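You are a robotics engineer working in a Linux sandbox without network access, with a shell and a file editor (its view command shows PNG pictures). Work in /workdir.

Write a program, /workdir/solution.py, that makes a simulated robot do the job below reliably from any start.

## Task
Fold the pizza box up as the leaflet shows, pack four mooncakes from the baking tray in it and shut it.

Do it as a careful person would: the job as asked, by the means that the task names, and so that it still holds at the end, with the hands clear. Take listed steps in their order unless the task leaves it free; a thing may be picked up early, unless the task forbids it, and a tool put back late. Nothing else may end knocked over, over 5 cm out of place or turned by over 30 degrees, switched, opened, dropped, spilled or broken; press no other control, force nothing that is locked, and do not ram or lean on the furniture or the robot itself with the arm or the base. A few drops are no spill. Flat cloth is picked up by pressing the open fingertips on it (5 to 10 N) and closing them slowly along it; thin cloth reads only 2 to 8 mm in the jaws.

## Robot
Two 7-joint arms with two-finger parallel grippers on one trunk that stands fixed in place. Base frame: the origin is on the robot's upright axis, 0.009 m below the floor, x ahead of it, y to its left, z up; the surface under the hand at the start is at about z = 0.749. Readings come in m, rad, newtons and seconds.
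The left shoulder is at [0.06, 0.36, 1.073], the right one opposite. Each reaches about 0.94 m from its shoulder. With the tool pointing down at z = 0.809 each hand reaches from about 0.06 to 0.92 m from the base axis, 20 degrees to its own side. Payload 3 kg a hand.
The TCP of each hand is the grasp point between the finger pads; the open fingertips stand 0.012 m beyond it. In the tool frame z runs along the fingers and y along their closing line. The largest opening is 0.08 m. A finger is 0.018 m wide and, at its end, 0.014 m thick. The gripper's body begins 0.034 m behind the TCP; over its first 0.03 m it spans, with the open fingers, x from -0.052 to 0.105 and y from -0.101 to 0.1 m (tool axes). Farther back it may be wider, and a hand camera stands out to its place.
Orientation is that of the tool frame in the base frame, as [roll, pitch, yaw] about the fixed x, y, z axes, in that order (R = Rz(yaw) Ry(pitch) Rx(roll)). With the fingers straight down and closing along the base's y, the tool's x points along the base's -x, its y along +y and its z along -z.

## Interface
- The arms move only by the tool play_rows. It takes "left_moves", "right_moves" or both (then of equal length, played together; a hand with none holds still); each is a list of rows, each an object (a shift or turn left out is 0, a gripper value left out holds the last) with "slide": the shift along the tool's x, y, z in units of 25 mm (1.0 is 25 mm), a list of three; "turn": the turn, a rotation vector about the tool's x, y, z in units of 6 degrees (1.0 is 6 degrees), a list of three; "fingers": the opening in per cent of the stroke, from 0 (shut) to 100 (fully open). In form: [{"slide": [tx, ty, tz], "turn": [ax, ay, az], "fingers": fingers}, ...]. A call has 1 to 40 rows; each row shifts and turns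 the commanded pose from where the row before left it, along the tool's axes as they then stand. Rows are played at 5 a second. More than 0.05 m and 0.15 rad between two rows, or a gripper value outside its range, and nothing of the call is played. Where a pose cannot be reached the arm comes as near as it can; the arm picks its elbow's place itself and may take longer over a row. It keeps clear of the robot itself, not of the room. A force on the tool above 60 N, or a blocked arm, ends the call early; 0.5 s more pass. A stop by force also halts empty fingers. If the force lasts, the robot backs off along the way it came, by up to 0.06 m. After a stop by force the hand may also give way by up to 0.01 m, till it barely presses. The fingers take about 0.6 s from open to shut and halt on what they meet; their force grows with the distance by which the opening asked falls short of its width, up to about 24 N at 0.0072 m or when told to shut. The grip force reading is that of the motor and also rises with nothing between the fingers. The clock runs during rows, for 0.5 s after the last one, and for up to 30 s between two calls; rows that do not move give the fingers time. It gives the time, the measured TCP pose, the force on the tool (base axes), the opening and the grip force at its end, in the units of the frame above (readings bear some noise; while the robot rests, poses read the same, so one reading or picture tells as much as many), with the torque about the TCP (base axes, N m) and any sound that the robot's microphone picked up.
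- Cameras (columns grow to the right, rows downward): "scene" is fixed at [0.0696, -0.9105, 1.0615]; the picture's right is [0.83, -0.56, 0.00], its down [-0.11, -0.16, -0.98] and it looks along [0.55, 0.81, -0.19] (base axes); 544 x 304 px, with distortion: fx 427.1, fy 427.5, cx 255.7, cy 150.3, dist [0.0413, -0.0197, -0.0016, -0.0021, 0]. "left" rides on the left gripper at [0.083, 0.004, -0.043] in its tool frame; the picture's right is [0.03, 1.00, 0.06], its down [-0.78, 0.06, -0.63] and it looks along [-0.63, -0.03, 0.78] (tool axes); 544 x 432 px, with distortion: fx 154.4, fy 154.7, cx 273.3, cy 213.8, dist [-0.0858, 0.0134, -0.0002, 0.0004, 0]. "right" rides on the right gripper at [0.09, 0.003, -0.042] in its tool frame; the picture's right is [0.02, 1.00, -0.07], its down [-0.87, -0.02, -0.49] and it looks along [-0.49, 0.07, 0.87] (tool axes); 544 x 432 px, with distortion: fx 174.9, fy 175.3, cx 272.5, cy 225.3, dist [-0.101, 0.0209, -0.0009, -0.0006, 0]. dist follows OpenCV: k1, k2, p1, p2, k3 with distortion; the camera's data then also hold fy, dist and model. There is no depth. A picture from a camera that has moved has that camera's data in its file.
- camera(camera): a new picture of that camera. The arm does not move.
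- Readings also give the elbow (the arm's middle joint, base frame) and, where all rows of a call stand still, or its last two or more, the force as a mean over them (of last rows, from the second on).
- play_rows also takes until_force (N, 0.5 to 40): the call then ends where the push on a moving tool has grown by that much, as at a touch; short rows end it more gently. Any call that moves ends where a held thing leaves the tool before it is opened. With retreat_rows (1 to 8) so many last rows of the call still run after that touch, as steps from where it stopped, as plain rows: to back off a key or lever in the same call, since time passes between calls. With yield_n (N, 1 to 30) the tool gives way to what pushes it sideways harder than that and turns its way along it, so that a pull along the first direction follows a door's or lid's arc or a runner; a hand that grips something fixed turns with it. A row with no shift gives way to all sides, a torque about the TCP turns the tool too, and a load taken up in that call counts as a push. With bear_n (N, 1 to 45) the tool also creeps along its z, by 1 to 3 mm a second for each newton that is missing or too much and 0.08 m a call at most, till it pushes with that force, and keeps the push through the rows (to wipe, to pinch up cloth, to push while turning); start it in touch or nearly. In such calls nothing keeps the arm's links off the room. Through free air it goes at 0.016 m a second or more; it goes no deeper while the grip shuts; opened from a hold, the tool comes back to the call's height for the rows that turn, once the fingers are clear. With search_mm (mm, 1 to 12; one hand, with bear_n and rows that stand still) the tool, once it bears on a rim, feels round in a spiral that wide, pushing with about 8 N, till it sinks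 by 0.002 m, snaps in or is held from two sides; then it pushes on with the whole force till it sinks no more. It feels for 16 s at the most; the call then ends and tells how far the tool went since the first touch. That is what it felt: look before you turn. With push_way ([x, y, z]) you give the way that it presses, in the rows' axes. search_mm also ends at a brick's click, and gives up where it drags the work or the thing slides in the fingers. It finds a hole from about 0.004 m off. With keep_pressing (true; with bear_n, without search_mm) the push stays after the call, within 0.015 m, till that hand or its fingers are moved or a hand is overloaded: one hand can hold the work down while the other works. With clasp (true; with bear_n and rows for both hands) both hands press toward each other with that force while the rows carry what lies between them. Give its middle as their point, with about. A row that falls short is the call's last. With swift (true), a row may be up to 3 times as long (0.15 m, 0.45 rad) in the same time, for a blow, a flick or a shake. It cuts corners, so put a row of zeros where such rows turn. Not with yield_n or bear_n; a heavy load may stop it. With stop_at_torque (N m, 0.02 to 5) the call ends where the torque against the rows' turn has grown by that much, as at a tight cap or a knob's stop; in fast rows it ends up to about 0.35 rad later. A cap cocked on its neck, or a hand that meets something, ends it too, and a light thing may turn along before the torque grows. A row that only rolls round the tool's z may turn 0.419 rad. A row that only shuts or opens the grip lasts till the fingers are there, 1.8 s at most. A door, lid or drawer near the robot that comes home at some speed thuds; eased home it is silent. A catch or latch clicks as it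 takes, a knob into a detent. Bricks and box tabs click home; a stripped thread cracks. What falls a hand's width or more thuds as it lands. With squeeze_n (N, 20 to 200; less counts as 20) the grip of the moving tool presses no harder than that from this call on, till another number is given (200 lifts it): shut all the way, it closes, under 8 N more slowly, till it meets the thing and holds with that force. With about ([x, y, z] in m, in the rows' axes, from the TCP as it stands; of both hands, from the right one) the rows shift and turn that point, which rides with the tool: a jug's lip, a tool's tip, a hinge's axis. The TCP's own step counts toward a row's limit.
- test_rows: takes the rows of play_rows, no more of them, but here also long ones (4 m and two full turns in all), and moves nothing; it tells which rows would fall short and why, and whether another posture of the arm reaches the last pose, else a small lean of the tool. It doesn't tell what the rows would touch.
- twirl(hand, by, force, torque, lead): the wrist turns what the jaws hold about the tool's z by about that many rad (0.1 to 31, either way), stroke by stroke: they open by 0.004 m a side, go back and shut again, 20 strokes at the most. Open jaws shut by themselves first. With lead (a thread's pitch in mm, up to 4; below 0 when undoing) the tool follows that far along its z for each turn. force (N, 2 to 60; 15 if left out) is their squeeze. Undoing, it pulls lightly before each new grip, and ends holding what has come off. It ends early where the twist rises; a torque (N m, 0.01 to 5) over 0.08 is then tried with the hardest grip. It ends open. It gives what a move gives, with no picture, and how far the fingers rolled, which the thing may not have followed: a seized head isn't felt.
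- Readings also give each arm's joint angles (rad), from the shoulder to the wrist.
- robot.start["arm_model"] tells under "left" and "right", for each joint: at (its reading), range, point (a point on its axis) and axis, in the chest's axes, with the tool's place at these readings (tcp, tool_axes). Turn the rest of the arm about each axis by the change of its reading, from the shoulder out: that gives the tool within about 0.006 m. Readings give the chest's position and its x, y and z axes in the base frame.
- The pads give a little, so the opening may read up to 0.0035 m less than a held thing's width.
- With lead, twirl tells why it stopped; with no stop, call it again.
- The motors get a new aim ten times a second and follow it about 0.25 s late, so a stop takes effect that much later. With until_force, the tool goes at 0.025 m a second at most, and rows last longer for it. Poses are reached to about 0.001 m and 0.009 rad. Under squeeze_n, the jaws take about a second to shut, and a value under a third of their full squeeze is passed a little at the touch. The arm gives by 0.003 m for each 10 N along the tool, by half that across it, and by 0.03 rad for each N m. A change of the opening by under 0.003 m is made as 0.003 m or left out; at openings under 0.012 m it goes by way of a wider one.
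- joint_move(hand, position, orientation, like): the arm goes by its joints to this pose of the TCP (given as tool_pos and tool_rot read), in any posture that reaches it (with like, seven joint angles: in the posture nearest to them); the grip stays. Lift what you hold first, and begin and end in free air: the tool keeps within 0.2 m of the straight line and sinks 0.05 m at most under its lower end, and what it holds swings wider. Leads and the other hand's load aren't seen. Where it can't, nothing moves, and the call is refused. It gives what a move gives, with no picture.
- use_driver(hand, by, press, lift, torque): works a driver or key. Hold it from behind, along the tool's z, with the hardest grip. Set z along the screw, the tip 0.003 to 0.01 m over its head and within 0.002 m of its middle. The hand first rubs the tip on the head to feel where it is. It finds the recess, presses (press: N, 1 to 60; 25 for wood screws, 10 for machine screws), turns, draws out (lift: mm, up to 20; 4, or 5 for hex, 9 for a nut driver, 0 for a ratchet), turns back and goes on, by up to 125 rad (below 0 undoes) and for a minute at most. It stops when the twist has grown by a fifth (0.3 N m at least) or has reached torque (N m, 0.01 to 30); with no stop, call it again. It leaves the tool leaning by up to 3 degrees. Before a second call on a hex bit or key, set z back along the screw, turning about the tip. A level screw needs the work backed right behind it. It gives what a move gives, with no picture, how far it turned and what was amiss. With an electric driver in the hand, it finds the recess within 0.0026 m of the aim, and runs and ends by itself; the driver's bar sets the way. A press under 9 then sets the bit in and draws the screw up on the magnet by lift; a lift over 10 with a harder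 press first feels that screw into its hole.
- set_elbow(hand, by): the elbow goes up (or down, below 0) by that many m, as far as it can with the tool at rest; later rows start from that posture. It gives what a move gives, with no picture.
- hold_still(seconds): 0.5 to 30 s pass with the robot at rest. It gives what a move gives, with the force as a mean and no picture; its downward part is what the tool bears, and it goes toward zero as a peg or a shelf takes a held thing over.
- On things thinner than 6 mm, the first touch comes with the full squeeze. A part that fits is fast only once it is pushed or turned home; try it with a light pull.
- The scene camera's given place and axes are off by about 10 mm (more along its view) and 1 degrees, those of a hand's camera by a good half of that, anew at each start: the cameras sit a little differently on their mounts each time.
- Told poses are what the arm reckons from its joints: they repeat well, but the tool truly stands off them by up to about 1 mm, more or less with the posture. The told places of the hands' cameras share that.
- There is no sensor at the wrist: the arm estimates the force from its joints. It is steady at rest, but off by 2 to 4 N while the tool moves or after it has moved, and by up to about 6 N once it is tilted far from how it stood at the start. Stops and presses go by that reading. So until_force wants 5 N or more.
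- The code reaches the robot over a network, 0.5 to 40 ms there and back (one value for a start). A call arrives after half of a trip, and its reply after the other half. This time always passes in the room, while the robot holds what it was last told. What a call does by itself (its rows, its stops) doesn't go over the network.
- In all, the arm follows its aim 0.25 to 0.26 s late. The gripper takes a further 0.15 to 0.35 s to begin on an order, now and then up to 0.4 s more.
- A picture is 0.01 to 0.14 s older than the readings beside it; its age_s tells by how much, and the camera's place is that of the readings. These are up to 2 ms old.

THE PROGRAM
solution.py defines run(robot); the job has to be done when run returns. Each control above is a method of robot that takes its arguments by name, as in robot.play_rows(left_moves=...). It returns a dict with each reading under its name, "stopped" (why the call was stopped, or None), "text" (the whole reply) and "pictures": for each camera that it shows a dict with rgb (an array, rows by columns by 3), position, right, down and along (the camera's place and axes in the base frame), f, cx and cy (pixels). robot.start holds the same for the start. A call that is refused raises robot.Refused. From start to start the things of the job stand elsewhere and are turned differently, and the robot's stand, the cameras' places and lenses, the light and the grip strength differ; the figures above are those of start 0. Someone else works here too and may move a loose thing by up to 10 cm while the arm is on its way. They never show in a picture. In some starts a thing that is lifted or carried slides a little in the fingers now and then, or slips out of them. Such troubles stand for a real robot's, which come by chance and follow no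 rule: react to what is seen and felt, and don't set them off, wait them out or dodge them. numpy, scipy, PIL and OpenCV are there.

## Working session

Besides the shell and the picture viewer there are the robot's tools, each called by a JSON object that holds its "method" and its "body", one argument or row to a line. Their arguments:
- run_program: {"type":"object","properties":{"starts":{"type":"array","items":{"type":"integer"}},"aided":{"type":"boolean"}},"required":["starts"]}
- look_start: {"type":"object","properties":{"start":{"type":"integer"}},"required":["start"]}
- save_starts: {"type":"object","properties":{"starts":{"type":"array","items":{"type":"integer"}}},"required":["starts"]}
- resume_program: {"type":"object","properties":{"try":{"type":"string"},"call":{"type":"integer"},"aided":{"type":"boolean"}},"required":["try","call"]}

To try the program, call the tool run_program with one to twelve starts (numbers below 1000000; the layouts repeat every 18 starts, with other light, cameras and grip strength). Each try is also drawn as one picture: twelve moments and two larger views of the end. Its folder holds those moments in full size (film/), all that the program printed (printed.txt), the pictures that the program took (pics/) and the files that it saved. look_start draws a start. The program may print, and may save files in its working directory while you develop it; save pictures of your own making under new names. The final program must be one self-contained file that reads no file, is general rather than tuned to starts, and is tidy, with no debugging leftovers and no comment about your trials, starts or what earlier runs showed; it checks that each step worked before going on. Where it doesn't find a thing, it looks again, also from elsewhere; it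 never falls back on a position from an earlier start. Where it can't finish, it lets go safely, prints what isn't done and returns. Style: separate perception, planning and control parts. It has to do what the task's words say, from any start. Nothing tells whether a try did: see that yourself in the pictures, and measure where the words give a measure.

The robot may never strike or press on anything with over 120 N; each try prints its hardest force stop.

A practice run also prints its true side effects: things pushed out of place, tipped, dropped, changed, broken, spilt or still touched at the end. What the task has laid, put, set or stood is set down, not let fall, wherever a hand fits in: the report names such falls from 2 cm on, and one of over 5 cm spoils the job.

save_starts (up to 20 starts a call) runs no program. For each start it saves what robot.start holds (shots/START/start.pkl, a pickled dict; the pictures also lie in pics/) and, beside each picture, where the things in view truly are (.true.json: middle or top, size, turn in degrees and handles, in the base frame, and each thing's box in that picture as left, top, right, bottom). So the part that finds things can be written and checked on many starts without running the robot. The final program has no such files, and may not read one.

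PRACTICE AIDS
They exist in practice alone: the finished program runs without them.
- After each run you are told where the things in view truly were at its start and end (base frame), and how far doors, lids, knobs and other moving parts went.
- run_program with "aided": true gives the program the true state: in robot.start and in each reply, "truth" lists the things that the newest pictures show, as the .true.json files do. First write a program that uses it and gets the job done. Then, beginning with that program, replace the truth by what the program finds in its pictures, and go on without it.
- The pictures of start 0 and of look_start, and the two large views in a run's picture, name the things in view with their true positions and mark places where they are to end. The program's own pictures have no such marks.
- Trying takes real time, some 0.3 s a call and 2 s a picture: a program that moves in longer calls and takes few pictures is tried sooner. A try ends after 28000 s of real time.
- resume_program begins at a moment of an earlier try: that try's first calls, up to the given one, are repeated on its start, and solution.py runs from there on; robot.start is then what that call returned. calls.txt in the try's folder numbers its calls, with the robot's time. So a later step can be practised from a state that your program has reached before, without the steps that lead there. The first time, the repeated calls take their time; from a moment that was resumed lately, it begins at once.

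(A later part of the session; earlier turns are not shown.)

{"method": "run_program", "body": {
  "starts": [25,26,28,29,30,31,32,33,34,35],
  "aided": true
}}

```text
start 25: the program ran to its end; ended at 641 s after 350 calls; force stops 0; side effects: none; picture: runs/068_start25/film.png
truly, at the start (base frame, m): pizza box middle [0.535, -0.112, 0.741], turned 175.0 degrees; mooncake middle [0.505, 0.259, 0.755], turned 148.0 degrees; pizza box inside top [0.535, -0.114, 0.743], turned 175.0 degrees; mooncake middle [0.634, 0.268, 0.755], turned -99.0 degrees; mooncake middle [0.578, 0.213, 0.755], turned -109.0 degrees; mooncake middle [0.564, 0.339, 0.755], turned -140.0 degrees; baking tray middle [0.584, 0.269, 0.746], turned 56.0 degrees; pizza box left side middle [0.64, -0.121, 0.741], turned to 0.0 degrees (shut 90.0, open 0.0); pizza box left back ear middle [0.631, -0.23, 0.741], turned to 0.0 degrees (shut 90.0, open 0.0); box leaflet middle [0.867, -0.041, 0.873], turned -82.0 degrees; pizza box back wall middle [0.526, -0.223, 0.741], turned to -0.0 degrees (shut 90.0, open 0.0); pizza box left front ear middle [0.649, -0.009, 0.741], turned to -0.0 degrees (shut 90.0, open 0.0); pizza box left lid wing middle [0.613, -0.339, 0.741], turned to 0.0 degrees (shut 90.0, open 0.0); pizza box front wall middle [0.544, -0.002, 0.741], turned to -0.0 degrees (shut 90.0, open 0.0); pizza box lid middle [0.518, -0.328, 0.741], turned to 0.0 degrees (shut 90.0, open 0.0); pizza box wall top middle [0.546, 0.025, 0.741], turned to -0.0 degrees (shut 90.0, open 0.0)
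truly, at the end (base frame, m): pizza box middle [0.568, -0.165, 0.741], turned -176.0 degrees; pizza box wall top middle [0.562, -0.081, 0.789], turned to 89.6 degrees (shut 90.0, open 0.0); pizza box lid middle [0.568, -0.17, 0.787], turned to 92.5 degrees (shut 90.0, open 0.0); pizza box right lid wing middle [0.493, -0.172, 0.768], turned to 95.0 degrees (shut 90.0, open 0.0); pizza box right side middle [0.487, -0.17, 0.766], turned to 90.4 degrees (shut 90.0, open 0.0); pizza box inner wall middle [0.563, -0.085, 0.766], turned to 89.6 degrees (shut 90.0, open 0.0); pizza box lid flap middle [0.563, -0.089, 0.765], turned to 87.6 degrees (shut 90.0, open 0.0); pizza box front wall middle [0.562, -0.078, 0.766], turned to 89.4 degrees (shut 90.0, open 0.0); pizza box back wall middle [0.573, -0.251, 0.766], turned to 89.3 degrees (shut 90.0, open 0.0); pizza box left side middle [0.649, -0.16, 0.766], turned to 89.3 degrees (shut 90.0, open 0.0); box leaflet middle [0.867, -0.041, 0.873], turned -82.0 degrees; baking tray middle [0.584, 0.269, 0.746], turned 56.0 degrees
truly, parts that move: pizza box left side turns from 90 (shut) to 0 (open) degrees: 0 at the start, 0 to 95.1 on the way, 89.3 at the end; pizza box left back ear turns from 90 (shut) to 0 (open) degrees: 0 at the start, 0 to 157 on the way, 89.5 at the end; pizza box back wall turns from 90 (shut) to 0 (open) degrees: -0 at the start, -0.4 to 90.5 on the way, 89.3 at the end; pizza box left front ear turns from 90 (shut) to 0 (open) degrees: -0 at the start, -0 to 139.1 on the way, 89.6 at the end; pizza box left lid wing turns from 90 (shut) to 0 (open) degrees: 0 at the start, 0 to 159.5 on the way, 94.7 at the end; pizza box front wall turns from 90 (shut) to 0 (open) degrees: -0 at the start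, -0 to 90.6 on the way, 89.4 at the end; pizza box lid turns from 90 (shut) to 0 (open) degrees: 0 at the start, -5.5 to 92.5 on the way, 92.5 at the end; pizza box wall top turns from 90 (shut) to 0 (open) degrees: -0 at the start, -0 to 97.5 on the way, 89.6 at the end
done 350 LOOK 1.00 #0,0,1 y0 BW=88(89)±1 LID=93(92)±6

start 26: the program ran to its end; ended at 155 s after 86 calls; force stops 1, the hardest at 60 N; side effects: cake box right side is still touched; picture: runs/068_start26/film.png
truly, at the start (base frame, m): pizza box middle [0.532, -0.24, 0.75], turned 171.0 degrees; mooncake middle [0.742, 0.08, 0.763], turned 27.0 degrees; pizza box inside top [0.531, -0.242, 0.751], turned 171.0 degrees; mooncake middle [0.683, 0.029, 0.763], turned -139.0 degrees; mooncake middle [0.598, 0.118, 0.763], turned 76.0 degrees; mooncake middle [0.651, 0.168, 0.763], turned -49.0 degrees; baking tray middle [0.671, 0.106, 0.755], turned -138.0 degrees; pizza box back wall middle [0.515, -0.349, 0.75], turned to -0.0 degrees (shut 90.0, open 0.0); pizza box left back ear middle [0.619, -0.365, 0.75], turned to 0.0 degrees (shut 90.0, open 0.0); pizza box left side middle [0.636, -0.256, 0.75], turned to 0.0 degrees (shut 90.0, open 0.0); pizza box lid middle [0.499, -0.454, 0.75], turned to 0.0 degrees (shut 90.0, open 0.0); pizza box left lid wing middle [0.593, -0.471, 0.75], turned to 0.0 degrees (shut 90.0, open 0.0); box leaflet middle [0.802, -0.284, 0.881], turned -110.0 degrees; pizza box right back ear middle [0.411, -0.333, 0.75], turned to 0.0 degrees (shut 90.0, open 0.0); pizza box right side middle [0.427, -0.224, 0.75], turned to 0.0 degrees (shut 90.0, open 0.0); pizza box right lid wing middle [0.404, -0.442, 0.75], turned to 0.0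 degrees (shut 90.0, open 0.0)
truly, at the end (base frame, m): pizza box middle [0.471, -0.269, 0.75], turned 164.0 degrees; mooncake middle [0.742, 0.08, 0.763], turned 27.0 degrees; pizza box inside top [0.47, -0.271, 0.752], turned 164.0 degrees; mooncake middle [0.683, 0.029, 0.763], turned -139.0 degrees; mooncake middle [0.598, 0.118, 0.763], turned 76.0 degrees; mooncake middle [0.651, 0.168, 0.763], turned -49.0 degrees; pizza box right side middle [0.382, -0.243, 0.772], turned to 63.2 degrees (shut 90.0, open 0.0); pizza box right front ear middle [0.414, -0.135, 0.772], turned to 0.6 degrees (shut 90.0, open 0.0); pizza box left side middle [0.571, -0.298, 0.758], turned to 18.8 degrees (shut 90.0, open 0.0); pizza box front wall middle [0.502, -0.163, 0.75], turned to 0.9 degrees (shut 90.0, open 0.0); pizza box left back ear middle [0.539, -0.404, 0.758], turned to 1.2 degrees (shut 90.0, open 0.0); pizza box wall top middle [0.51, -0.136, 0.751], turned to 0.0 degrees (shut 90.0, open 0.0); pizza box left front ear middle [0.602, -0.191, 0.758], turned to 0.3 degrees (shut 90.0, open 0.0); pizza box inner wall middle [0.517, -0.111, 0.751], turned to 0.0 degrees (shut 90.0, open 0.0); pizza box right back ear middle [0.351, -0.349, 0.772], turned to 0.0 degrees (shut 90.0, open 0.0); pizza box back wall middle [0.439, -0.375, 0.75], turned to -0.0 degrees (shut 90.0, open 0.0)
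truly, parts that move: pizza box back wall turns from 90 (shut) to 0 (open) degrees: -0 at the start, -0 to 13.5 on the way, -0 at the end; pizza box left back ear turns from 90 (shut) to 0 (open) degrees: 0 at the start, 0 to 1.4 on the way, 1.2 at the end; pizza box left side turns from 90 (shut) to 0 (open) degrees: 0 at the start, -0.1 to 41.2 on the way, 18.8 at the end; pizza box lid turns from 90 (shut) to 0 (open) degrees: 0 at the start, 0 to 0 on the way, 0 at the end; pizza box left lid wing turns from 90 (shut) to 0 (open) degrees: 0 at the start, 0 to 0 on the way, -0 at the end; pizza box right back ear turns from 90 (shut) to 0 (open) degrees: 0 at the start, 0 to 0 on the way, 0 at the end; pizza box right side turns from 90 (shut) to 0 (open) degrees: 0 at the start, 0 to 63.2 on the way, 63.2 at the end; pizza box right lid wing turns from 90 (shut) to 0 (open) degrees: 0 at the start, 0 to 0 on the way, 0 at the end
FAILED 2 crease the sides a move ended early (stopped in row 8 (left hand): the force on the tool passed its limit at 60 N (the readings are from after the stop); the commanded pose is now the measured one)
81 l -46,-82,71 e 2.1,-0.9,0.7 F 6,-1,2 w3 #-1,7,28 y-1 t19 LS19 RS35 FW3 BW5
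82 r 11,99,71 e 0.8,-0.8,0.3 F 0,-2,-1 w80 #-2,7,28 y0 t19 LS19 RS36 BW4
83 l -47,-89,20 e 0.0,0.0,0.0 F 3,-1,-1 w3 #-3,2,1 y0 t0 LS19 RS63 stops so far: 1, the hardest at 60 N stopped in row 8 (left hand): the force on the tool passed its limit at 60 N (the readings are from after the stop); the commanded pose is now the mea

start 28: the program ran to its end; ended at 665 s after 365 calls; force stops 0; side effects: none; picture: runs/068_start28/film.png
truly, at the start (base frame, m): pizza box middle [0.597, -0.179, 0.741], turned 175.0 degrees; mooncake middle [0.666, 0.221, 0.755], turned 49.0 degrees; pizza box inside top [0.597, -0.18, 0.742], turned 175.0 degrees; mooncake middle [0.743, 0.188, 0.755], turned 116.0 degrees; mooncake middle [0.757, 0.089, 0.755], turned 94.0 degrees; mooncake middle [0.641, 0.136, 0.755], turned -82.0 degrees; pizza box back wall middle [0.588, -0.289, 0.741], turned to -0.0 degrees (shut 90.0, open 0.0); pizza box right side middle [0.492, -0.17, 0.741], turned to 0.0 degrees (shut 90.0, open 0.0); pizza box right back ear middle [0.483, -0.28, 0.741], turned to 0.0 degrees (shut 90.0, open 0.0); pizza box left side middle [0.703, -0.187, 0.741], turned to 0.0 degrees (shut 90.0, open 0.0); pizza box left back ear middle [0.694, -0.297, 0.741], turned to 0.0 degrees (shut 90.0, open 0.0); pizza box front wall middle [0.606, -0.068, 0.741], turned to -0.0 degrees (shut 90.0, open 0.0); pizza box right front ear middle [0.501, -0.058, 0.741], turned to -0.0 degrees (shut 90.0, open 0.0); pizza box wall top middle [0.609, -0.041, 0.741], turned to -0.0 degrees (shut 90.0, open 0.0); pizza box lid middle [0.58, -0.394, 0.741], turned to 0.0 degrees (shut 90.0, open 0.0); baking tray middle [0.711, 0.155, 0.746], turned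 75.0 degrees
truly, at the end (base frame, m): pizza box middle [0.543, -0.182, 0.741], turned -167.0 degrees; pizza box inside top [0.543, -0.184, 0.742], turned -167.0 degrees; pizza box wall top middle [0.524, -0.101, 0.79], turned to 79.8 degrees (shut 90.0, open 0.0); pizza box lid middle [0.544, -0.187, 0.788], turned to 90.9 degrees (shut 90.0, open 0.0); pizza box right lid wing middle [0.47, -0.201, 0.769], turned to 96.0 degrees (shut 90.0, open 0.0); pizza box lid flap middle [0.525, -0.108, 0.767], turned to 89.4 degrees (shut 90.0, open 0.0); pizza box inner wall middle [0.524, -0.105, 0.766], turned to 99.2 degrees (shut 90.0, open 0.0); pizza box right side middle [0.463, -0.201, 0.765], turned to 89.9 degrees (shut 90.0, open 0.0); pizza box front wall middle [0.523, -0.098, 0.765], turned to 89.5 degrees (shut 90.0, open 0.0); pizza box back wall middle [0.562, -0.267, 0.765], turned to 90.0 degrees (shut 90.0, open 0.0); pizza box left lid wing middle [0.617, -0.167, 0.769], turned to 94.6 degrees (shut 90.0, open 0.0); pizza box left side middle [0.622, -0.164, 0.765], turned to 89.2 degrees (shut 90.0, open 0.0); box leaflet middle [0.903, -0.214, 0.872], turned -104.0 degrees; baking tray middle [0.711, 0.155, 0.746], turned 75.0 degrees
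truly, parts that move: pizza box back wall turns from 90 (shut) to 0 (open) degrees: -0 at the start, -0.3 to 90.5 on the way, 90 at the end; pizza box right side turns from 90 (shut) to 0 (open) degrees: 0 at the start, 0 to 138.9 on the way, 89.9 at the end; pizza box right back ear turns from 90 (shut) to 0 (open) degrees: 0 at the start, -6.6 to 161.7 on the way, 89.8 at the end; pizza box left side turns from 90 (shut) to 0 (open) degrees: 0 at the start, 0 to 96.3 on the way, 89.2 at the end; pizza box left back ear turns from 90 (shut) to 0 (open) degrees: 0 at the start, 0 to 160.3 on the way, 89.6 at the end; pizza box front wall turns from 90 (shut) to 0 (open) degrees: -0 at the start, -0 to 90.6 on the way, 89.5 at the end; pizza box right front ear turns from 90 (shut) to 0 (open) degrees: -0 at the start, -6.4 to 141 on the way, 89.6 at the end; pizza box wall top turns from 90 (shut) to 0 (open) degrees: -0 at the start, -0 to 96.9 on the way, 79.8 at the end
done 365 LOOK 0.97 #1,-0,2 y-0 BW=88(90)±1 LID=93(91)±6

start 29: the program ran to its end; ended at 636 s after 344 calls; force stops 0; side effects: none; picture: runs/068_start29/film.png
truly, at the start (base frame, m): pizza box middle [0.61, -0.244, 0.737], turned 172.0 degrees; mooncake middle [0.558, 0.172, 0.75], turned 142.0 degrees; pizza box inside top [0.61, -0.246, 0.738], turned 172.0 degrees; mooncake middle [0.592, 0.224, 0.75], turned -109.0 degrees; mooncake middle [0.679, 0.225, 0.75], turned -88.0 degrees; mooncake middle [0.65, 0.153, 0.75], turned -26.0 degrees; pizza box right side middle [0.506, -0.229, 0.737], turned to 0.0 degrees (shut 90.0, open 0.0); pizza box right back ear middle [0.49, -0.338, 0.737], turned to 0.0 degrees (shut 90.0, open 0.0); pizza box back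 wall middle [0.594, -0.354, 0.737], turned to -0.0 degrees (shut 90.0, open 0.0); pizza box right front ear middle [0.522, -0.118, 0.737], turned to -0.0 degrees (shut 90.0, open 0.0); pizza box front wall middle [0.626, -0.135, 0.737], turned to -0.0 degrees (shut 90.0, open 0.0); pizza box right lid wing middle [0.484, -0.448, 0.737], turned to 0.0 degrees (shut 90.0, open 0.0); pizza box wall top middle [0.63, -0.108, 0.737], turned to -0.0 degrees (shut 90.0, open 0.0); baking tray middle [0.623, 0.182, 0.741], turned 158.0 degrees; pizza box left side middle [0.715, -0.26, 0.737], turned to 0.0 degrees (shut 90.0, open 0.0); pizza box lid middle [0.579, -0.458, 0.737], turned to 0.0 degrees (shut 90.0, open 0.0)
truly, at the end (base frame, m): pizza box wall top middle [0.532, -0.119, 0.785], turned to 88.6 degrees (shut 90.0, open 0.0); pizza box lid middle [0.518, -0.209, 0.782], turned to 94.1 degrees (shut 90.0, open 0.0); pizza box right lid wing middle [0.444, -0.194, 0.764], turned to 94.0 degrees (shut 90.0, open 0.0); pizza box right side middle [0.439, -0.189, 0.761], turned to 90.2 degrees (shut 90.0, open 0.0); pizza box lid flap middle [0.531, -0.128, 0.761], turned to 85.6 degrees (shut 90.0, open 0.0); pizza box front wall middle [0.533, -0.116, 0.761], turned to 89.4 degrees (shut 90.0, open 0.0); pizza box back wall middle [0.505, -0.288, 0.761], turned to 87.5 degrees (shut 90.0, open 0.0); pizza box left lid wing middle [0.593, -0.218, 0.764], turned to 93.7 degrees (shut 90.0, open 0.0); pizza box left side middle [0.6, -0.215, 0.761], turned to 89.4 degrees (shut 90.0, open 0.0); baking tray middle [0.623, 0.182, 0.741], turned 158.0 degrees
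truly, parts that move: pizza box right side turns from 90 (shut) to 0 (open) degrees: 0 at the start, 0 to 138.9 on the way, 90.2 at the end; pizza box right back ear turns from 90 (shut) to 0 (open) degrees: 0 at the start, -6.4 to 157.6 on the way, 89.4 at the end; pizza box back wall turns from 90 (shut) to 0 (open) degrees: -0 at the start, -0.4 to 90.5 on the way, 87.5 at the end; pizza box right front ear turns from 90 (shut) to 0 (open) degrees: -0 at the start, -6.3 to 140.8 on the way, 89.6 at the end; pizza box front wall turns from 90 (shut) to 0 (open) degrees: -0 at the start, -0 to 90.7 on the way, 89.4 at the end; pizza box right lid wing turns from 90 (shut) to 0 (open) degrees: 0 at the start, 0 to 158.7 on the way, 94 at the end; pizza box wall top turns from 90 (shut) to 0 (open) degrees: -0 at the start, -0 to 96.9 on the way, 88.6 at the end; pizza box left side turns from 90 (shut) to 0 (open) degrees: 0 at the start, 0 to 99.2 on the way, 89.4 at the end
done 344 LOOK 0.96 #1,1,1 y-0 BW=86(88)±1 LID=93(94)±1

start 30: the program ran to its end; ended at 280 s after 151 calls; force stops 0; side effects: cake box front is still touched; cake box inner is still touched; cake box left side is still touched; picture: runs/068_start30/film.png
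truly, at the start (base frame, m): pizza box middle [0.549, -0.17, 0.736], turned -159.0 degrees; mooncake middle [0.648, 0.081, 0.749], turned -164.0 degrees; pizza box inside top [0.549, -0.171, 0.738], turned -159.0 degrees; mooncake middle [0.596, 0.189, 0.749], turned 63.0 degrees; mooncake middle [0.697, 0.206, 0.749], turned 19.0 degrees; mooncake middle [0.559, 0.13, 0.749], turned 106.0 degrees; pizza box back wall middle [0.589, -0.273, 0.736], turned to -0.0 degrees (shut 90.0, open 0.0); pizza box left back ear middle [0.687, -0.234, 0.736], turned to 0.0 degrees (shut 90.0, open 0.0); pizza box lid middle [0.627, -0.371, 0.736], turned to 0.0 degrees (shut 90.0, open 0.0); pizza box left lid wing middle [0.718, -0.339, 0.736], turned to 0.0 degrees (shut 90.0, open 0.0); pizza box left side middle [0.647, -0.131, 0.736], turned to 0.0 degrees (shut 90.0, open 0.0); pizza box right back ear middle [0.491, -0.311, 0.736], turned to 0.0 degrees (shut 90.0, open 0.0); pizza box right lid wing middle [0.54, -0.409, 0.736], turned to 0.0 degrees (shut 90.0, open 0.0); pizza box lid flap middle [0.664, -0.465, 0.736], turned to 0.0 degrees (shut 90.0, open 0.0); pizza box right side middle [0.45, -0.208, 0.736], turned to 0.0 degrees (shut 90.0, open 0.0); box leaflet middle [0.941, -0.18, 0.867], turned -90.0 degrees
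truly, at the end (base frame, m): pizza box middle [0.513, -0.283, 0.737], turned 167.0 degrees; pizza box inside top [0.513, -0.285, 0.738], turned 167.0 degrees; mooncake middle [0.559, 0.13, 0.749], turned 106.0 degrees; pizza box front wall middle [0.532, -0.199, 0.761], turned to 90.0 degrees (shut 90.0, open 0.0); pizza box inner wall middle [0.531, -0.205, 0.763], turned to 110.9 degrees (shut 90.0, open 0.0); pizza box wall top middle [0.531, -0.202, 0.786], turned to 69.1 degrees (shut 90.0, open 0.0); pizza box left back ear middle [0.569, -0.408, 0.76], turned to 1.1 degrees (shut 90.0, open 0.0); pizza box left side middle [0.593, -0.301, 0.761], turned to 89.0 degrees (shut 90.0, open 0.0); pizza box right front ear middle [0.48, -0.19, 0.762], turned to 89.6 degrees (shut 90.0, open 0.0); pizza box back wall middle [0.489, -0.391, 0.736], turned to 0.2 degrees (shut 90.0, open 0.0); pizza box right side middle [0.433, -0.265, 0.761], turned to 88.3 degrees (shut 90.0, open 0.0); pizza box left lid wing middle [0.559, -0.518, 0.737], turned to 1.4 degrees (shut 90.0, open 0.0); pizza box right back ear middle [0.409, -0.373, 0.76], turned to -0.8 degrees (shut 90.0, open 0.0); pizza box lid middle [0.466, -0.494, 0.736], turned to 0.0 degrees (shut 90.0, open 0.0); pizza box right lid wing middle [0.372, -0.476, 0.736], turned to 0.3 degrees (shut 90.0, open 0.0); baking tray middle [0.632, 0.159, 0.741], turned 164.0 degrees
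truly, parts that move: pizza box back wall turns from 90 (shut) to 0 (open) degrees: -0 at the start, -0.3 to 13.6 on the way, 0.2 at the end; pizza box left back ear turns from 90 (shut) to 0 (open) degrees: 0 at the start, 0 to 1.1 on the way, 1.1 at the end; pizza box lid turns from 90 (shut) to 0 (open) degrees: 0 at the start, 0 to 0 on the way, 0 at the end; pizza box left lid wing turns from 90 (shut) to 0 (open) degrees: 0 at the start, 0 to 1.4 on the way, 1.4 at the end; pizza box left side turns from 90 (shut) to 0 (open) degrees: 0 at the start, 0 to 98.3 on the way, 89 at the end; pizza box right back ear turns from 90 (shut) to 0 (open) degrees: 0 at the start, -6.8 to 0 on the way, -0.8 at the end; pizza box right lid wing turns from 90 (shut) to 0 (open) degrees: 0 at the start, 0 to 0.3 on the way, 0.3 at the end; pizza box lid flap turns from 90 (shut) to 0 (open) degrees: 0 at the start, 0 to 0 on the way, 0 at the end
FAILED 6 lock the inner wall the tabs did not click home
146 l -81,12,8 e 1.5,2.2,17.1 F 2,1,1 w17 #-0,-1,1 y-0 t0 LS89 RS88 LFE90 RFE90 FW89 WT68 IW103
147 l -83,11,14 e 0.1,0.7,0.2 F 2,1,2 w17 #0,-2,1 y-0 t0 LS89 RS88 LFE90 RFE90 FW89 WT68 IW106
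148 l -83,11,13 e -0.3,0.7,-0.1 F 2,1,2 w9 #0,-2,2 y-0 t0 LS89 RS88 LFE90 RFE90 FW90 WT69 IW111

start 31: the program ran to its end; ended at 236 s after 126 calls; force stops 0; side effects: cake box inner is still touched; cake box left side is still touched; picture: runs/068_start31/film.png
truly, at the start (base frame, m): pizza box middle [0.489, -0.173, 0.746], turned 174.0 degrees; mooncake middle [0.572, 0.177, 0.759], turned -54.0 degrees; pizza box inside top [0.488, -0.175, 0.747], turned 174.0 degrees; mooncake middle [0.525, 0.084, 0.759], turned -26.0 degrees; mooncake middle [0.614, 0.039, 0.759], turned -72.0 degrees; mooncake middle [0.623, 0.116, 0.759], turned -98.0 degrees; baking tray middle [0.586, 0.112, 0.751], turned -20.0 degrees; pizza box back wall middle [0.476, -0.283, 0.746], turned to -0.0 degrees (shut 90.0, open 0.0); pizza box right back ear middle [0.372, -0.271, 0.746], turned to 0.0 degrees (shut 90.0, open 0.0); pizza box right side middle [0.384, -0.161, 0.746], turned to 0.0 degrees (shut 90.0, open 0.0); pizza box left back ear middle [0.581, -0.294, 0.746], turned to 0.0 degrees (shut 90.0, open 0.0); pizza box left side middle [0.594, -0.185, 0.746], turned to 0.0 degrees (shut 90.0, open 0.0); pizza box lid middle [0.465, -0.388, 0.746], turned to 0.0 degrees (shut 90.0, open 0.0); pizza box front wall middle [0.501, -0.063, 0.746], turned to -0.0 degrees (shut 90.0, open 0.0); pizza box right lid wing middle [0.369, -0.38, 0.746], turned to 0.0 degrees (shut 90.0, open 0.0); pizza box left lid wing middle [0.559, -0.402, 0.746], turned to 0.0 degrees (shut 90.0, open 0.0)
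truly, at the end (base frame, m): pizza box middle [0.446, -0.318, 0.746], turned 162.0 degrees; mooncake middle [0.572, 0.177, 0.759], turned -54.0 degrees; pizza box inside top [0.446, -0.319, 0.747], turned 162.0 degrees; mooncake middle [0.525, 0.084, 0.759], turned -26.0 degrees; mooncake middle [0.614, 0.039, 0.759], turned -72.0 degrees; mooncake middle [0.623, 0.116, 0.759], turned -98.0 degrees; pizza box inner wall middle [0.49, -0.183, 0.789], turned to 16.8 degrees (shut 90.0, open 0.0); pizza box left back ear middle [0.498, -0.451, 0.768], turned to 1.1 degrees (shut 90.0, open 0.0); pizza box left side middle [0.532, -0.346, 0.768], turned to 67.6 degrees (shut 90.0, open 0.0); pizza box wall top middle [0.488, -0.19, 0.763], turned to 40.5 degrees (shut 90.0, open 0.0); pizza box left front ear middle [0.534, -0.254, 0.779], turned to 79.8 degrees (shut 90.0, open 0.0); pizza box front wall middle [0.48, -0.214, 0.753], turned to 17.3 degrees (shut 90.0, open 0.0); pizza box back wall middle [0.412, -0.423, 0.746], turned to -0.0 degrees (shut 90.0, open 0.0); pizza box right front ear middle [0.418, -0.214, 0.776], turned to 77.4 degrees (shut 90.0, open 0.0); pizza box left lid wing middle [0.469, -0.556, 0.746], turned to 1.4 degrees (shut 90.0, open 0.0); pizza box lid middle [0.379, -0.524, 0.746], turned to -0.0 degrees (shut 90.0, open 0.0)
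truly, parts that move: pizza box back wall turns from 90 (shut) to 0 (open) degrees: -0 at the start, -0.7 to 13.8 on the way, -0 at the end; pizza box right back ear turns from 90 (shut) to 0 (open) degrees: 0 at the start, -6.8 to 0 on the way, -0.7 at the end; pizza box right side turns from 90 (shut) to 0 (open) degrees: 0 at the start, 0 to 139.1 on the way, 76.9 at the end; pizza box left back ear turns from 90 (shut) to 0 (open) degrees: 0 at the start, 0 to 1.1 on the way, 1.1 at the end; pizza box left side turns from 90 (shut) to 0 (open) degrees: 0 at the start, -0.1 to 97.4 on the way, 67.6 at the end; pizza box lid turns from 90 (shut) to 0 (open) degrees: 0 at the start, -0.1 to 0 on the way, -0 at the end; pizza box front wall turns from 90 (shut) to 0 (open) degrees: -0 at the start, -0 to 20.2 on the way, 17.3 at the end; pizza box right lid wing turns from 90 (shut) to 0 (open) degrees: 0 at the start, 0 to 0 on the way, 0 at the end
FAILED 5 raise the front wall the fingers missed the front wall
121 r 55,89,16 e 4.4,2.6,2.8 F 14,1,6 w3 #5,1,2 y0 t1 LS68 RS~77 LFE80 RFE77 FW20 WT33 IW14
122 l -137,40,52 e -2.8,0.4,1.8 F -5,1,2 w17 #3,0,1 y0 t0 LS68 RS~77 LFE80 RFE77 FW14 WT38 IW22
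123 l -140,41,53 e -5.5,0.9,2.5 F -9,-0,3 w6 #3,0,1 y0 t0 LS68 RS~77 LFE80 RFE77 FW17 WT40 IW17

start 32: the program ran to its end; ended at 171 s after 101 calls; force stops 0; side effects: cake box left side is still touched; picture: runs/068_start32/film.png
truly, at the start (base frame, m): pizza box middle [0.641, -0.21, 0.741], turned 149.0 degrees; mooncake middle [0.538, 0.224, 0.755], turned -105.0 degrees; pizza box inside top [0.64, -0.212, 0.743], turned 149.0 degrees; mooncake middle [0.621, 0.114, 0.755], turned -56.0 degrees; mooncake middle [0.654, 0.172, 0.755], turned 60.0 degrees; mooncake middle [0.545, 0.114, 0.755], turned -53.0 degrees; pizza box right side middle [0.55, -0.156, 0.741], turned to 0.0 degrees (shut 90.0, open 0.0); pizza box right back ear middle [0.494, -0.25, 0.741], turned to 0.0 degrees (shut 90.0, open 0.0); pizza box back wall middle [0.584, -0.305, 0.741], turned to -0.0 degrees (shut 90.0, open 0.0); pizza box right front ear middle [0.609, -0.06, 0.741], turned to -0.0 degrees (shut 90.0, open 0.0); pizza box front wall middle [0.698, -0.116, 0.741], turned to -0.0 degrees (shut 90.0, open 0.0); pizza box left side middle [0.731, -0.265, 0.741], turned to 0.0 degrees (shut 90.0, open 0.0); pizza box wall top middle [0.712, -0.092, 0.741], turned to -0.0 degrees (shut 90.0, open 0.0); pizza box left back ear middle [0.674, -0.359, 0.741], turned to 0.0 degrees (shut 90.0, open 0.0); pizza box right lid wing middle [0.446, -0.349, 0.741], turned to 0.0 degrees (shut 90.0, open 0.0); pizza box lid middle [0.529, -0.396, 0.741], turned to 0.0 degrees (shut 90.0, open 0.0)
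truly, at the end (base frame, m): pizza box middle [0.531, -0.282, 0.741], turned 169.0 degrees; mooncake middle [0.538, 0.224, 0.755], turned -105.0 degrees; pizza box inside top [0.53, -0.284, 0.743], turned 169.0 degrees; mooncake middle [0.621, 0.114, 0.755], turned -56.0 degrees; mooncake middle [0.654, 0.172, 0.755], turned 60.0 degrees; mooncake middle [0.545, 0.114, 0.755], turned -53.0 degrees; pizza box left side middle [0.634, -0.303, 0.741], turned to -0.0 degrees (shut 90.0, open 0.0); pizza box right side middle [0.427, -0.261, 0.741], turned to 0.4 degrees (shut 90.0, open 0.0); pizza box left back ear middle [0.612, -0.411, 0.741], turned to 0.5 degrees (shut 90.0, open 0.0); pizza box right front ear middle [0.449, -0.151, 0.741], turned to 0.1 degrees (shut 90.0, open 0.0); pizza box left front ear middle [0.656, -0.193, 0.741], turned to 0.2 degrees (shut 90.0, open 0.0); pizza box front wall middle [0.552, -0.174, 0.741], turned to 0.1 degrees (shut 90.0, open 0.0); pizza box back wall middle [0.509, -0.391, 0.741], turned to 0.0 degrees (shut 90.0, open 0.0); pizza box wall top middle [0.558, -0.147, 0.741], turned to 0.0 degrees (shut 90.0, open 0.0); pizza box inner wall middle [0.563, -0.12, 0.741], turned to 0.0 degrees (shut 90.0, open 0.0); pizza box right back ear middle [0.406, -0.37, 0.741], turned to 0.0 degrees (shut 90.0, open 0.0)
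truly, parts that move: pizza box right side turns from 90 (shut) to 0 (open) degrees: 0 at the start, 0 to 0.4 on the way, 0.4 at the end; pizza box right back ear turns from 90 (shut) to 0 (open) degrees: 0 at the start, 0 to 0 on the way, 0 at the end; pizza box back wall turns from 90 (shut) to 0 (open) degrees: -0 at the start, -0 to -0 on the way, 0 at the end; pizza box right front ear turns from 90 (shut) to 0 (open) degrees: -0 at the start, -0 to 0.5 on the way, 0.1 at the end; pizza box front wall turns from 90 (shut) to 0 (open) degrees: -0 at the start, -0 to 0.1 on the way, 0.1 at the end; pizza box left side turns from 90 (shut) to 0 (open) degrees: 0 at the start, 0 to 0 on the way, -0 at the end; pizza box wall top turns from 90 (shut) to 0 (open) degrees: -0 at the start, -0 to -0 on the way, 0 at the end; pizza box left back ear turns from 90 (shut) to 0 (open) degrees: 0 at the start, 0 to 0.5 on the way, 0.5 at the end
FAILED 2 crease the sides the fingers missed the near side
96 l -50,-117,26 e -0.1,-0.8,0.3 F -2,-1,-1 w60 #-1,4,1 y0 t0 
97 l -48,-81,72 e 0.2,0.1,1.6 F -1,-1,-2 w60 #-1,4,1 y0 t0 
98 l -48,-81,72 e -0.3,-0.2,1.1 F -1,-1,-2 w0 #-1,4,1 y0 t0

start 33: the program ran to its end; ended at 649 s after 349 calls; force stops 0; side effects: mooncake broken; picture: runs/068_start33/film.png
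truly, at the start (base frame, m): pizza box middle [0.459, -0.28, 0.74], turned 167.0 degrees; mooncake middle [0.383, 0.006, 0.754], turned 45.0 degrees; pizza box inside top [0.458, -0.281, 0.742], turned 167.0 degrees; mooncake middle [0.483, 0.022, 0.754], turned -43.0 degrees; mooncake middle [0.364, 0.099, 0.754], turned 12.0 degrees; mooncake middle [0.438, 0.097, 0.754], turned 51.0 degrees; baking tray middle [0.426, 0.062, 0.745], turned 100.0 degrees; pizza box left side middle [0.562, -0.304, 0.74], turned to 0.0 degrees (shut 90.0, open 0.0); pizza box back wall middle [0.433, -0.387, 0.74], turned to -0.0 degrees (shut 90.0, open 0.0); pizza box front wall middle [0.484, -0.172, 0.74], turned to -0.0 degrees (shut 90.0, open 0.0); pizza box right side middle [0.356, -0.255, 0.74], turned to 0.0 degrees (shut 90.0, open 0.0); pizza box left back ear middle [0.536, -0.411, 0.74], turned to 0.0 degrees (shut 90.0, open 0.0); pizza box wall top middle [0.49, -0.145, 0.74], turned to -0.0 degrees (shut 90.0, open 0.0); pizza box left front ear middle [0.587, -0.194, 0.74], turned to -0.0 degrees (shut 90.0, open 0.0); pizza box right back ear middle [0.331, -0.363, 0.74], turned to 0.0 degrees (shut 90.0, open 0.0); pizza box right front ear middle [0.382, -0.146, 0.74], turned to -0.0 degrees (shut 90.0, open 0.0)
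truly, at the end (base frame, m): mooncake middle [0.437, 0.097, 0.754], turned 51.0 degrees; pizza box wall top middle [0.558, -0.109, 0.788], turned to 89.5 degrees (shut 90.0, open 0.0); pizza box lid middle [0.541, -0.198, 0.787], turned to 93.6 degrees (shut 90.0, open 0.0); pizza box right lid wing middle [0.467, -0.18, 0.768], turned to 94.5 degrees (shut 90.0, open 0.0); pizza box lid flap middle [0.557, -0.117, 0.766], turned to 86.1 degrees (shut 90.0, open 0.0); pizza box inner wall middle [0.557, -0.112, 0.765], turned to 89.6 degrees (shut 90.0, open 0.0); pizza box right side middle [0.462, -0.175, 0.764], turned to 91.1 degrees (shut 90.0, open 0.0); pizza box front wall middle [0.559, -0.105, 0.764], turned to 89.4 degrees (shut 90.0, open 0.0); pizza box back wall middle [0.525, -0.277, 0.764], turned to 87.4 degrees (shut 90.0, open 0.0); pizza box left side middle [0.622, -0.207, 0.764], turned to 89.3 degrees (shut 90.0, open 0.0); baking tray middle [0.426, 0.062, 0.745], turned 100.0 degrees; box leaflet middle [0.832, -0.152, 0.871], turned -76.0 degrees
truly, parts that move: pizza box left side turns from 90 (shut) to 0 (open) degrees: 0 at the start, 0 to 96.9 on the way, 89.3 at the end; pizza box back wall turns from 90 (shut) to 0 (open) degrees: -0 at the start, -0.2 to 90.5 on the way, 87.4 at the end; pizza box front wall turns from 90 (shut) to 0 (open) degrees: -0 at the start, -0 to 90.7 on the way, 89.4 at the end; pizza box right side turns from 90 (shut) to 0 (open) degrees: 0 at the start, 0 to 140.3 on the way, 91.1 at the end; pizza box left back ear turns from 90 (shut) to 0 (open) degrees: 0 at the start, 0 to 159.3 on the way, 89.4 at the end; pizza box wall top turns from 90 (shut) to 0 (open) degrees: -0 at the start, -0 to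 97.8 on the way, 89.5 at the end; pizza box left front ear turns from 90 (shut) to 0 (open) degrees: -0 at the start, -0 to 143 on the way, 89.6 at the end; pizza box right back ear turns from 90 (shut) to 0 (open) degrees: 0 at the start, -8.8 to 158.8 on the way, 89.5 at the end
done 349 LOOK 1.00 #0,-0,1 y-0 BW=87(87)±1 LID=94(94)±6

start 34: the program ran to its end; ended at 632 s after 349 calls; force stops 0; side effects: none; picture: runs/068_start34/film.png
truly, at the start (base frame, m): pizza box middle [0.491, -0.081, 0.75], turned 171.0 degrees; mooncake middle [0.617, 0.208, 0.764], turned 54.0 degrees; pizza box inside top [0.49, -0.083, 0.751], turned 171.0 degrees; mooncake middle [0.537, 0.237, 0.764], turned -169.0 degrees; mooncake middle [0.64, 0.281, 0.764], turned 94.0 degrees; mooncake middle [0.566, 0.328, 0.764], turned -151.0 degrees; baking tray middle [0.586, 0.26, 0.754], turned 59.0 degrees; pizza box right side middle [0.386, -0.065, 0.75], turned to 0.0 degrees (shut 90.0, open 0.0); pizza box right front ear middle [0.404, 0.046, 0.75], turned to -0.0 degrees (shut 90.0, open 0.0); pizza box right back ear middle [0.37, -0.174, 0.75], turned to 0.0 degrees (shut 90.0, open 0.0); pizza box front wall middle [0.508, 0.028, 0.75], turned to -0.0 degrees (shut 90.0, open 0.0); pizza box back wall middle [0.474, -0.191, 0.75], turned to -0.0 degrees (shut 90.0, open 0.0); pizza box wall top middle [0.512, 0.055, 0.75], turned to -0.0 degrees (shut 90.0, open 0.0); blue tray middle [0.536, 0.657, 0.768], turned -57.0 degrees; pizza box inner wall middle [0.516, 0.082, 0.75], turned to 0.0 degrees (shut 90.0, open 0.0); pizza box left side middle [0.595, -0.098, 0.75], turned to 0.0 degrees (shut 90.0, open 0.0)
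truly, at the end (base frame, m): pizza box wall top middle [0.504, -0.084, 0.798], turned to 90.4 degrees (shut 90.0, open 0.0); pizza box lid middle [0.529, -0.171, 0.796], turned to 94.0 degrees (shut 90.0, open 0.0); pizza box right lid wing middle [0.456, -0.189, 0.777], turned to 95.9 degrees (shut 90.0, open 0.0); pizza box right side middle [0.449, -0.187, 0.774], turned to 91.1 degrees (shut 90.0, open 0.0); pizza box lid flap middle [0.506, -0.092, 0.774], turned to 85.7 degrees (shut 90.0, open 0.0); pizza box inner wall middle [0.505, -0.088, 0.774], turned to 88.8 degrees (shut 90.0, open 0.0); pizza box front wall middle [0.503, -0.081, 0.774], turned to 89.4 degrees (shut 90.0, open 0.0); pizza box back wall middle [0.551, -0.249, 0.774], turned to 87.5 degrees (shut 90.0, open 0.0); pizza box right back ear middle [0.498, -0.26, 0.773], turned to 89.5 degrees (shut 90.0, open 0.0); pizza box left lid wing middle [0.601, -0.148, 0.777], turned to 94.9 degrees (shut 90.0, open 0.0); pizza box left side middle [0.606, -0.142, 0.774], turned to 89.4 degrees (shut 90.0, open 0.0); box leaflet middle [0.879, -0.048, 0.881], turned -89.0 degrees; baking tray middle [0.586, 0.26, 0.754], turned 59.0 degrees
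truly, parts that move: pizza box right side turns from 90 (shut) to 0 (open) degrees: 0 at the start, 0 to 139.3 on the way, 91.1 at the end; pizza box right front ear turns from 90 (shut) to 0 (open) degrees: -0 at the start, -6.7 to 142.6 on the way, 89.6 at the end; pizza box right back ear turns from 90 (shut) to 0 (open) degrees: 0 at the start, -6.9 to 160.1 on the way, 89.5 at the end; pizza box front wall turns from 90 (shut) to 0 (open) degrees: -0 at the start, -0 to 90.6 on the way, 89.4 at the end; pizza box back wall turns from 90 (shut) to 0 (open) degrees: -0 at the start, -0.3 to 90.5 on the way, 87.5 at the end; pizza box wall top turns from 90 (shut) to 0 (open) degrees: -0 at the start, -0 to 97.5 on the way, 90.4 at the end; pizza box inner wall turns from 90 (shut) to 0 (open) degrees: 0 at the start, 0 to 99.9 on the way, 88.8 at the end; pizza box left side turns from 90 (shut) to 0 (open) degrees: 0 at the start, 0 to 98.1 on the way, 89.4 at the end
done 349 LOOK 0.99 #-1,1,1 y-0 BW=87(88)±1 LID=92(94)±1

start 35: the program ran to its end; ended at 646 s after 349 calls; force stops 0; side effects: none; picture: runs/068_start35/film.png
truly, at the start (base frame, m): pizza box middle [0.475, -0.211, 0.733], turned 158.0 degrees; mooncake middle [0.516, 0.1, 0.747], turned 127.0 degrees; pizza box inside top [0.475, -0.212, 0.735], turned 158.0 degrees; mooncake middle [0.599, 0.137, 0.747], turned 167.0 degrees; mooncake middle [0.475, 0.16, 0.747], turned -22.0 degrees; mooncake middle [0.553, 0.19, 0.747], turned 155.0 degrees; baking tray middle [0.529, 0.162, 0.738], turned -66.0 degrees; pizza box left side middle [0.573, -0.25, 0.733], turned to 0.0 degrees (shut 90.0, open 0.0); pizza box left front ear middle [0.615, -0.146,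 0.733], turned to -0.0 degrees (shut 90.0, open 0.0); pizza box front wall middle [0.517, -0.108, 0.733], turned to -0.0 degrees (shut 90.0, open 0.0); pizza box wall top middle [0.527, -0.082, 0.733], turned to -0.0 degrees (shut 90.0, open 0.0); pizza box inner wall middle [0.537, -0.057, 0.733], turned to 0.0 degrees (shut 90.0, open 0.0); pizza box left back ear middle [0.532, -0.352, 0.733], turned to 0.0 degrees (shut 90.0, open 0.0); pizza box right side middle [0.377, -0.171, 0.733], turned to 0.0 degrees (shut 90.0, open 0.0); pizza box back wall middle [0.434, -0.313, 0.733], turned to -0.0 degrees (shut 90.0, open 0.0); pizza box right front ear middle [0.42, -0.067, 0.733], turned to -0.0 degrees (shut 90.0, open 0.0)
truly, at the end (base frame, m): pizza box middle [0.508, -0.219, 0.733], turned -171.0 degrees; pizza box wall top middle [0.496, -0.137, 0.782], turned to 82.5 degrees (shut 90.0, open 0.0); pizza box lid middle [0.509, -0.224, 0.78], turned to 90.9 degrees (shut 90.0, open 0.0); pizza box right lid wing middle [0.434, -0.233, 0.762], turned to 96.0 degrees (shut 90.0, open 0.0); pizza box lid flap middle [0.497, -0.144, 0.759], turned to 89.3 degrees (shut 90.0, open 0.0); pizza box inner wall middle [0.496, -0.141, 0.758], turned to 96.5 degrees (shut 90.0, open 0.0); pizza box right side middle [0.428, -0.232, 0.757], turned to 89.5 degrees (shut 90.0, open 0.0); pizza box front wall middle [0.495, -0.133, 0.757], turned to 89.4 degrees (shut 90.0, open 0.0); pizza box back wall middle [0.521, -0.305, 0.757], turned to 89.9 degrees (shut 90.0, open 0.0); pizza box left side middle [0.589, -0.207, 0.757], turned to 89.2 degrees (shut 90.0, open 0.0); baking tray middle [0.529, 0.162, 0.738], turned -66.0 degrees; box leaflet middle [0.865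, -0.121, 0.864], turned -88.0 degrees
truly, parts that move: pizza box left side turns from 90 (shut) to 0 (open) degrees: 0 at the start, 0 to 95.8 on the way, 89.2 at the end; pizza box left front ear turns from 90 (shut) to 0 (open) degrees: -0 at the start, -0 to 140.9 on the way, 89.6 at the end; pizza box front wall turns from 90 (shut) to 0 (open) degrees: -0 at the start, -0.5 to 90.6 on the way, 89.4 at the end; pizza box wall top turns from 90 (shut) to 0 (open) degrees: -0 at the start, -0 to 96.1 on the way, 82.5 at the end; pizza box inner wall turns from 90 (shut) to 0 (open) degrees: 0 at the start, -0.3 to 110.6 on the way, 96.5 at the end; pizza box left back ear turns from 90 (shut) to 0 (open) degrees: 0 at the start, 0 to 157.3 on the way, 89.6 at the end; pizza box right side turns from 90 (shut) to 0 (open) degrees: 0 at the start, 0 to 140.5 on the way, 89.5 at the end; pizza box back wall turns from 90 (shut) to 0 (open) degrees: -0 at the start, -1.9 to 90.5 on the way, 89.9 at the end
done 349 LOOK 0.99 #0,0,1 y0 BW=89(90)±1 LID=94(91)±6
```

```bash
cd /workdir && ./lg 068_start26 2 3 150 | tail -n +4; ./lg 068_start32 1 2 110 | grep -E "LOOK|==" ; ./lg 068_start32 2 3 110 | tail -n +4;  ./lg 068_start30 6 7 130| tail -n +7;  ./lg 068_start31 5 6 130; ./lg 068_start25 5 6 130 | head -10
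```

```text
68 LOOK 0.99 #-0,0,1 y0
69 r 10,100,21 e 0.2,-0.3,-0.3 F 0,-0,2 w80 #-0,0,1 
70 l -10,-152,8 e 0.1,0.6,0.8 F 1,1,1 w0 #-0,0,1 
71 l -10,-151,0 e 0.0,0.0,0.0 F 1,-1,1 w0 #-0,0,1  stopped in row 5 (left hand): the force on the tool changed by as much as was asked; the commanded 
72 l -10,-151,0 e 0.0,0.0,2.5 F -1,-1,6 w0 #-0,0,1 
73 l -9,-153,7 e 0.6,-0.5,-0.5 F 1,-1,1 w0 #-0,0,1 
74 r 10,100,4 e 0.1,-0.2,11.7 F 7,-10,34 w80 #-0,0,1 
75 l -9,-142,1 e 0.9,-4.3,0.1 F 0,-8,-0 w0 #-0,0,1 
76 l -10,-77,135 e 0.3,-3.7,0.4 F -3,-7,5 w0 #-0,22,55 y-1 t42 LS41 RS8 FW2 BW14
77 wait #-0,22,55 t42 LS41 RS8 FW2 BW14
78 l -10,-148,61 e -0.0,-1.1,0.1 F 2,-0,0 w0 #0,4,16 t11 LS11 FW2 BW2
79 l -49,-117,25 e 0.7,-1.2,-0.9 F 2,1,3 w60 #0,4,16 t11 LS11 FW2 BW2
80 l -46,-85,71 e 2.3,-4.2,0.9 F 2,-6,2 w60 #-1,5,26 t18 LS18 FW3 BW5
81 l -46,-82,71 e 2.1,-0.9,0.7 F 6,-1,2 w3 #-1,7,28 y-1 t19 LS19 RS35 FW3 BW5
82 r 11,99,71 e 0.8,-0.8,0.3 F 0,-2,-1 w80 #-2,7,28 t19 LS19 RS36 BW4
83 l -47,-89,20 e 0.0,0.0,0.0 F 3,-1,-1 w3 #-3,2,1 LS19 RS63 stops so far: 1, the hardest at 60 N stopped in row 8 (left hand): the force on the tool 
FAILED a move ended early (stopped in row 8 (left hand): the force on the tool passed its limit at 60 N (the readings are from after the stop); the co
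== 1 lay the blank ready 42 [ 642.3 -208.8 -121. ]
47 LOOK 1.00 #-0,-0,1 y0
61 LOOK 0.99 #1,1,1 y0
66 LOOK 0.99 #1,1,1 y0
80 LOOK 0.99 #1,0,1 y0
== 2 crease the sides 80 [ 525.9 -281.9 -101.1]
86 LOOK 0.99 #1,-0,1 y0
87 r 11,100,21 e 0.8,-0.3,-0.4 F -0,-1,-1 w80 #1,-0,1 
88 l -10,-153,7 e -0.2,-0.4,0.1 F -2,0,-0 w0 #1,-0,1 
89 l -10,-152,-5 e 0.2,0.1,0.3 F -1,-0,0 w0 #1,-0,1 
90 l -10,-152,7 e -0.2,0.1,0.4 F -0,-0,-1 w0 #1,-0,1 
91 r 9,101,4 e -0.9,1.3,11.6 F 2,-4,25 w80 #-1,2,1 
92 l -9,-139,2 e 0.7,-2.0,1.1 F -2,-5,3 w0 #-0,4,1 
93 l -11,-74,135 e -0.7,-0.2,0.3 F -2,-2,-2 w0 #-1,4,1 
94 wait #-1,4,1 
95 l -10,-147,62 e -0.4,0.3,0.6 F -1,-0,-1 w0 #-1,4,1 
96 l -50,-117,26 e -0.1,-0.8,0.3 F -2,-1,-1 w60 #-1,4,1 
97 l -48,-81,72 e 0.2,0.1,1.6 F -1,-1,-2 w60 #-1,4,1 
98 l -48,-81,72 e -0.3,-0.2,1.1 F -1,-1,-2 w0 #-1,4,1 
FAILED the fingers missed the near side
131 l -74,10,26 e 1.2,0.3,2.7 F -1,2,5 w43.7/0.1 #1,-1,1 y1 LS89 RS87 LFE90 RFE93 FW90 WT67 IW69
132 l -74,10,25 e 1.0,-0.0,2.5 F -1,2,5 w29 #1,-0,1 LS89 RS87 LFE90 RFE90 FW88 WT69 IW77
134 l -80,10,15 e 1.5,0.5,1.8 F 1,-1,4 w28 #0,-2,1 LS89 RS88 LFE90 RFE89 FW88 WT77 IW85
135 l -83,11,14 e -0.6,1.0,0.1 F -1,-0,1 w10 #-0,-1,1 LS89 RS88 LFE90 RFE90 FW90 WT69 IW110
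136 l -82,11,14 e 0.0,0.7,0.5 F 1,1,1 w17 #-0,-1,1 LS89 RS88 LFE90 RFE90 FW89 WT68 IW103
137 l -81,11,7 e 1.2,1.2,8.6 F -2,-5,17 w16 #-0,-1,1 LS89 RS88 LFE90 RFE90 FW89 WT72 IW101
138 l -81,12,7 e 0.8,1.4,8.5 F -1,-1,17 w14 #-0,-1,1 LS89 RS88 LFE90 RFE90 FW89 WT71 IW102
139 l -81,11,7 e 1.2,1.2,8.9 F 2,1,2 w16 #-0,-1,1 LS89 RS88 LFE90 RFE90 FW89 WT68 IW104
140 l -81,12,7 e 1.3,1.4,12.5 F -3,-4,21 w16 #-0,-1,1 LS89 RS88 LFE90 RFE90 FW89 WT72 IW100
141 l -81,12,7 e 1.1,1.5,12.4 F -4,-6,22 w15 #-0,-1,1 LS89 RS88 LFE90 RFE90 FW89 WT73 IW100
142 l -81,11,7 e 1.1,1.3,12.9 F 2,0,3 w15 #-0,-1,1 LS89 RS88 LFE90 RFE90 FW89 WT68 IW104
143 l -81,12,7 e 1.3,1.7,16.3 F -5,-8,30 w16 #-0,-1,1 LS89 RS88 LFE90 RFE90 FW89 WT73 IW99
144 l -81,12,7 e 1.1,1.9,16.3 F -6,-10,29 w15 #-0,-1,1 LS89 RS88 LFE90 RFE90 FW89 WT73 IW99
145 wait #-0,-1,1 LS90 RS88 LFE90 RFE90 FW89 WT72 IW101
146 l -81,12,8 e 1.5,2.2,17.1 F 2,1,1 w17 #-0,-1,1 LS89 RS88 LFE90 RFE90 FW89 WT68 IW103
147 l -83,11,14 e 0.1,0.7,0.2 F 2,1,2 w17 #0,-2,1 LS89 RS88 LFE90 RFE90 FW89 WT68 IW106
148 l -83,11,13 e -0.3,0.7,-0.1 F 2,1,2 w9 #0,-2,2 LS89 RS88 LFE90 RFE90 FW90 WT69 IW111
FAILED the tabs did not click home
== 5 raise the front wall 113 [ 446.5 -315.5 -108.3]
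114 l -189,61,130 e 0.5,0.6,0.3 F 1,1,-1 w0 #-0,-1,1 LS89 RS77 LFE80 
115 r 50,86,63 e -1.1,-0.3,0.3 F -0,-1,-1 w3 #-1,1,28 t14 LS53 LFE80 RFE78
116 l -184,21,119 e 0.1,1.0,1.3 F -1,2,1 w49.5/0.0 #-1,1,27 t14 LS54 LFE80 RFE78
118 l -185,42,38 e -0.2,0.2,1.1 F 0,2,1 w49.5/0.1 #-1,1,28 t14 LS54 LFE80 RFE78
119 l -152,35,63 e -4.6,0.7,0.8 F -7,-0,0 w50.8/2.8 #3,2,26 t15 LS54 LFE80 RFE78 FW8 WT9 IW9
120 l -153,36,63 e -5.2,1.0,1.0 F -8,-1,2 w3 #4,4,25 t15 LS54 LFE80 RFE77 FW3 WT33 IW23
121 l -142,42,53 e -7.9,1.6,3.1 F -17,-4,7 w3 #5,1,2 t1 LS68 LFE80 RFE77 FW20 WT33 IW14
121 r 55,89,16 e 4.4,2.6,2.8 F 14,1,6 w3 #5,1,2 t1 LS68 LFE80 RFE77 FW20 WT33 IW14
122 l -137,40,52 e -2.8,0.4,1.8 F -5,1,2 w17 #3,0,1 LS68 LFE80 RFE77 FW14 WT38 IW22
123 l -140,41,53 e -5.5,0.9,2.5 F -9,-0,3 w6 #3,0,1 LS68 LFE80 RFE77 FW17 WT40 IW17
FAILED the fingers missed the front wall
== 5 raise the front wall 111 [ 556.  -169.1 -108.2]
112 l -189,61,132 e 0.6,0.6,1.2 F 2,0,1 w0 #-0,-0,1 LS89 RS77 LFE77 
113 r 52,87,62 e 0.0,0.3,-0.3 F 3,-0,0 w3 #0,2,28 t14 LS54 LFE77 RFE76
114 l -184,21,119 e 0.8,1.5,0.6 F 1,1,2 w49.9/0.1 #0,2,28 t14 LS54 LFE77 RFE76
116 l -185,42,38 e -0.1,0.5,0.7 F 0,-1,2 w49.9/0.1 #0,2,28 t14 LS54 LFE77 RFE76
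117 l -152,35,63 e -4.3,0.7,0.6 F -6,-2,1 w50.7/2.6 #3,2,27 t14 LS54 LFE77 RFE76 FW8 WT8 IW7
118 l -147,34,63 e 0.6,0.0,0.2 F 4,2,-0 w3 #0,2,27 t15 LS53 LFE77 RFE76 FW13 WT18 IW23 BW2
119 l -135,40,50 e -0.8,-0.2,-0.5 F -1,-0,2 w3 #1,-1,3 t1 LS68 LFE77 RFE76 FW36 WT11 IW14
119 r 52,87,16 e 0.3,0.6,2.8 F 4,1,7 w3 #1,-1,3 t1 LS68 LFE77 RFE76 FW36 WT11 IW14
120 l -135,40,50 e -0.9,-0.2,0.1 F -1,-1,0 w16 #1,-1,2 t1 LS67 LFE77 RFE76 FW33 WT10 IW13
```

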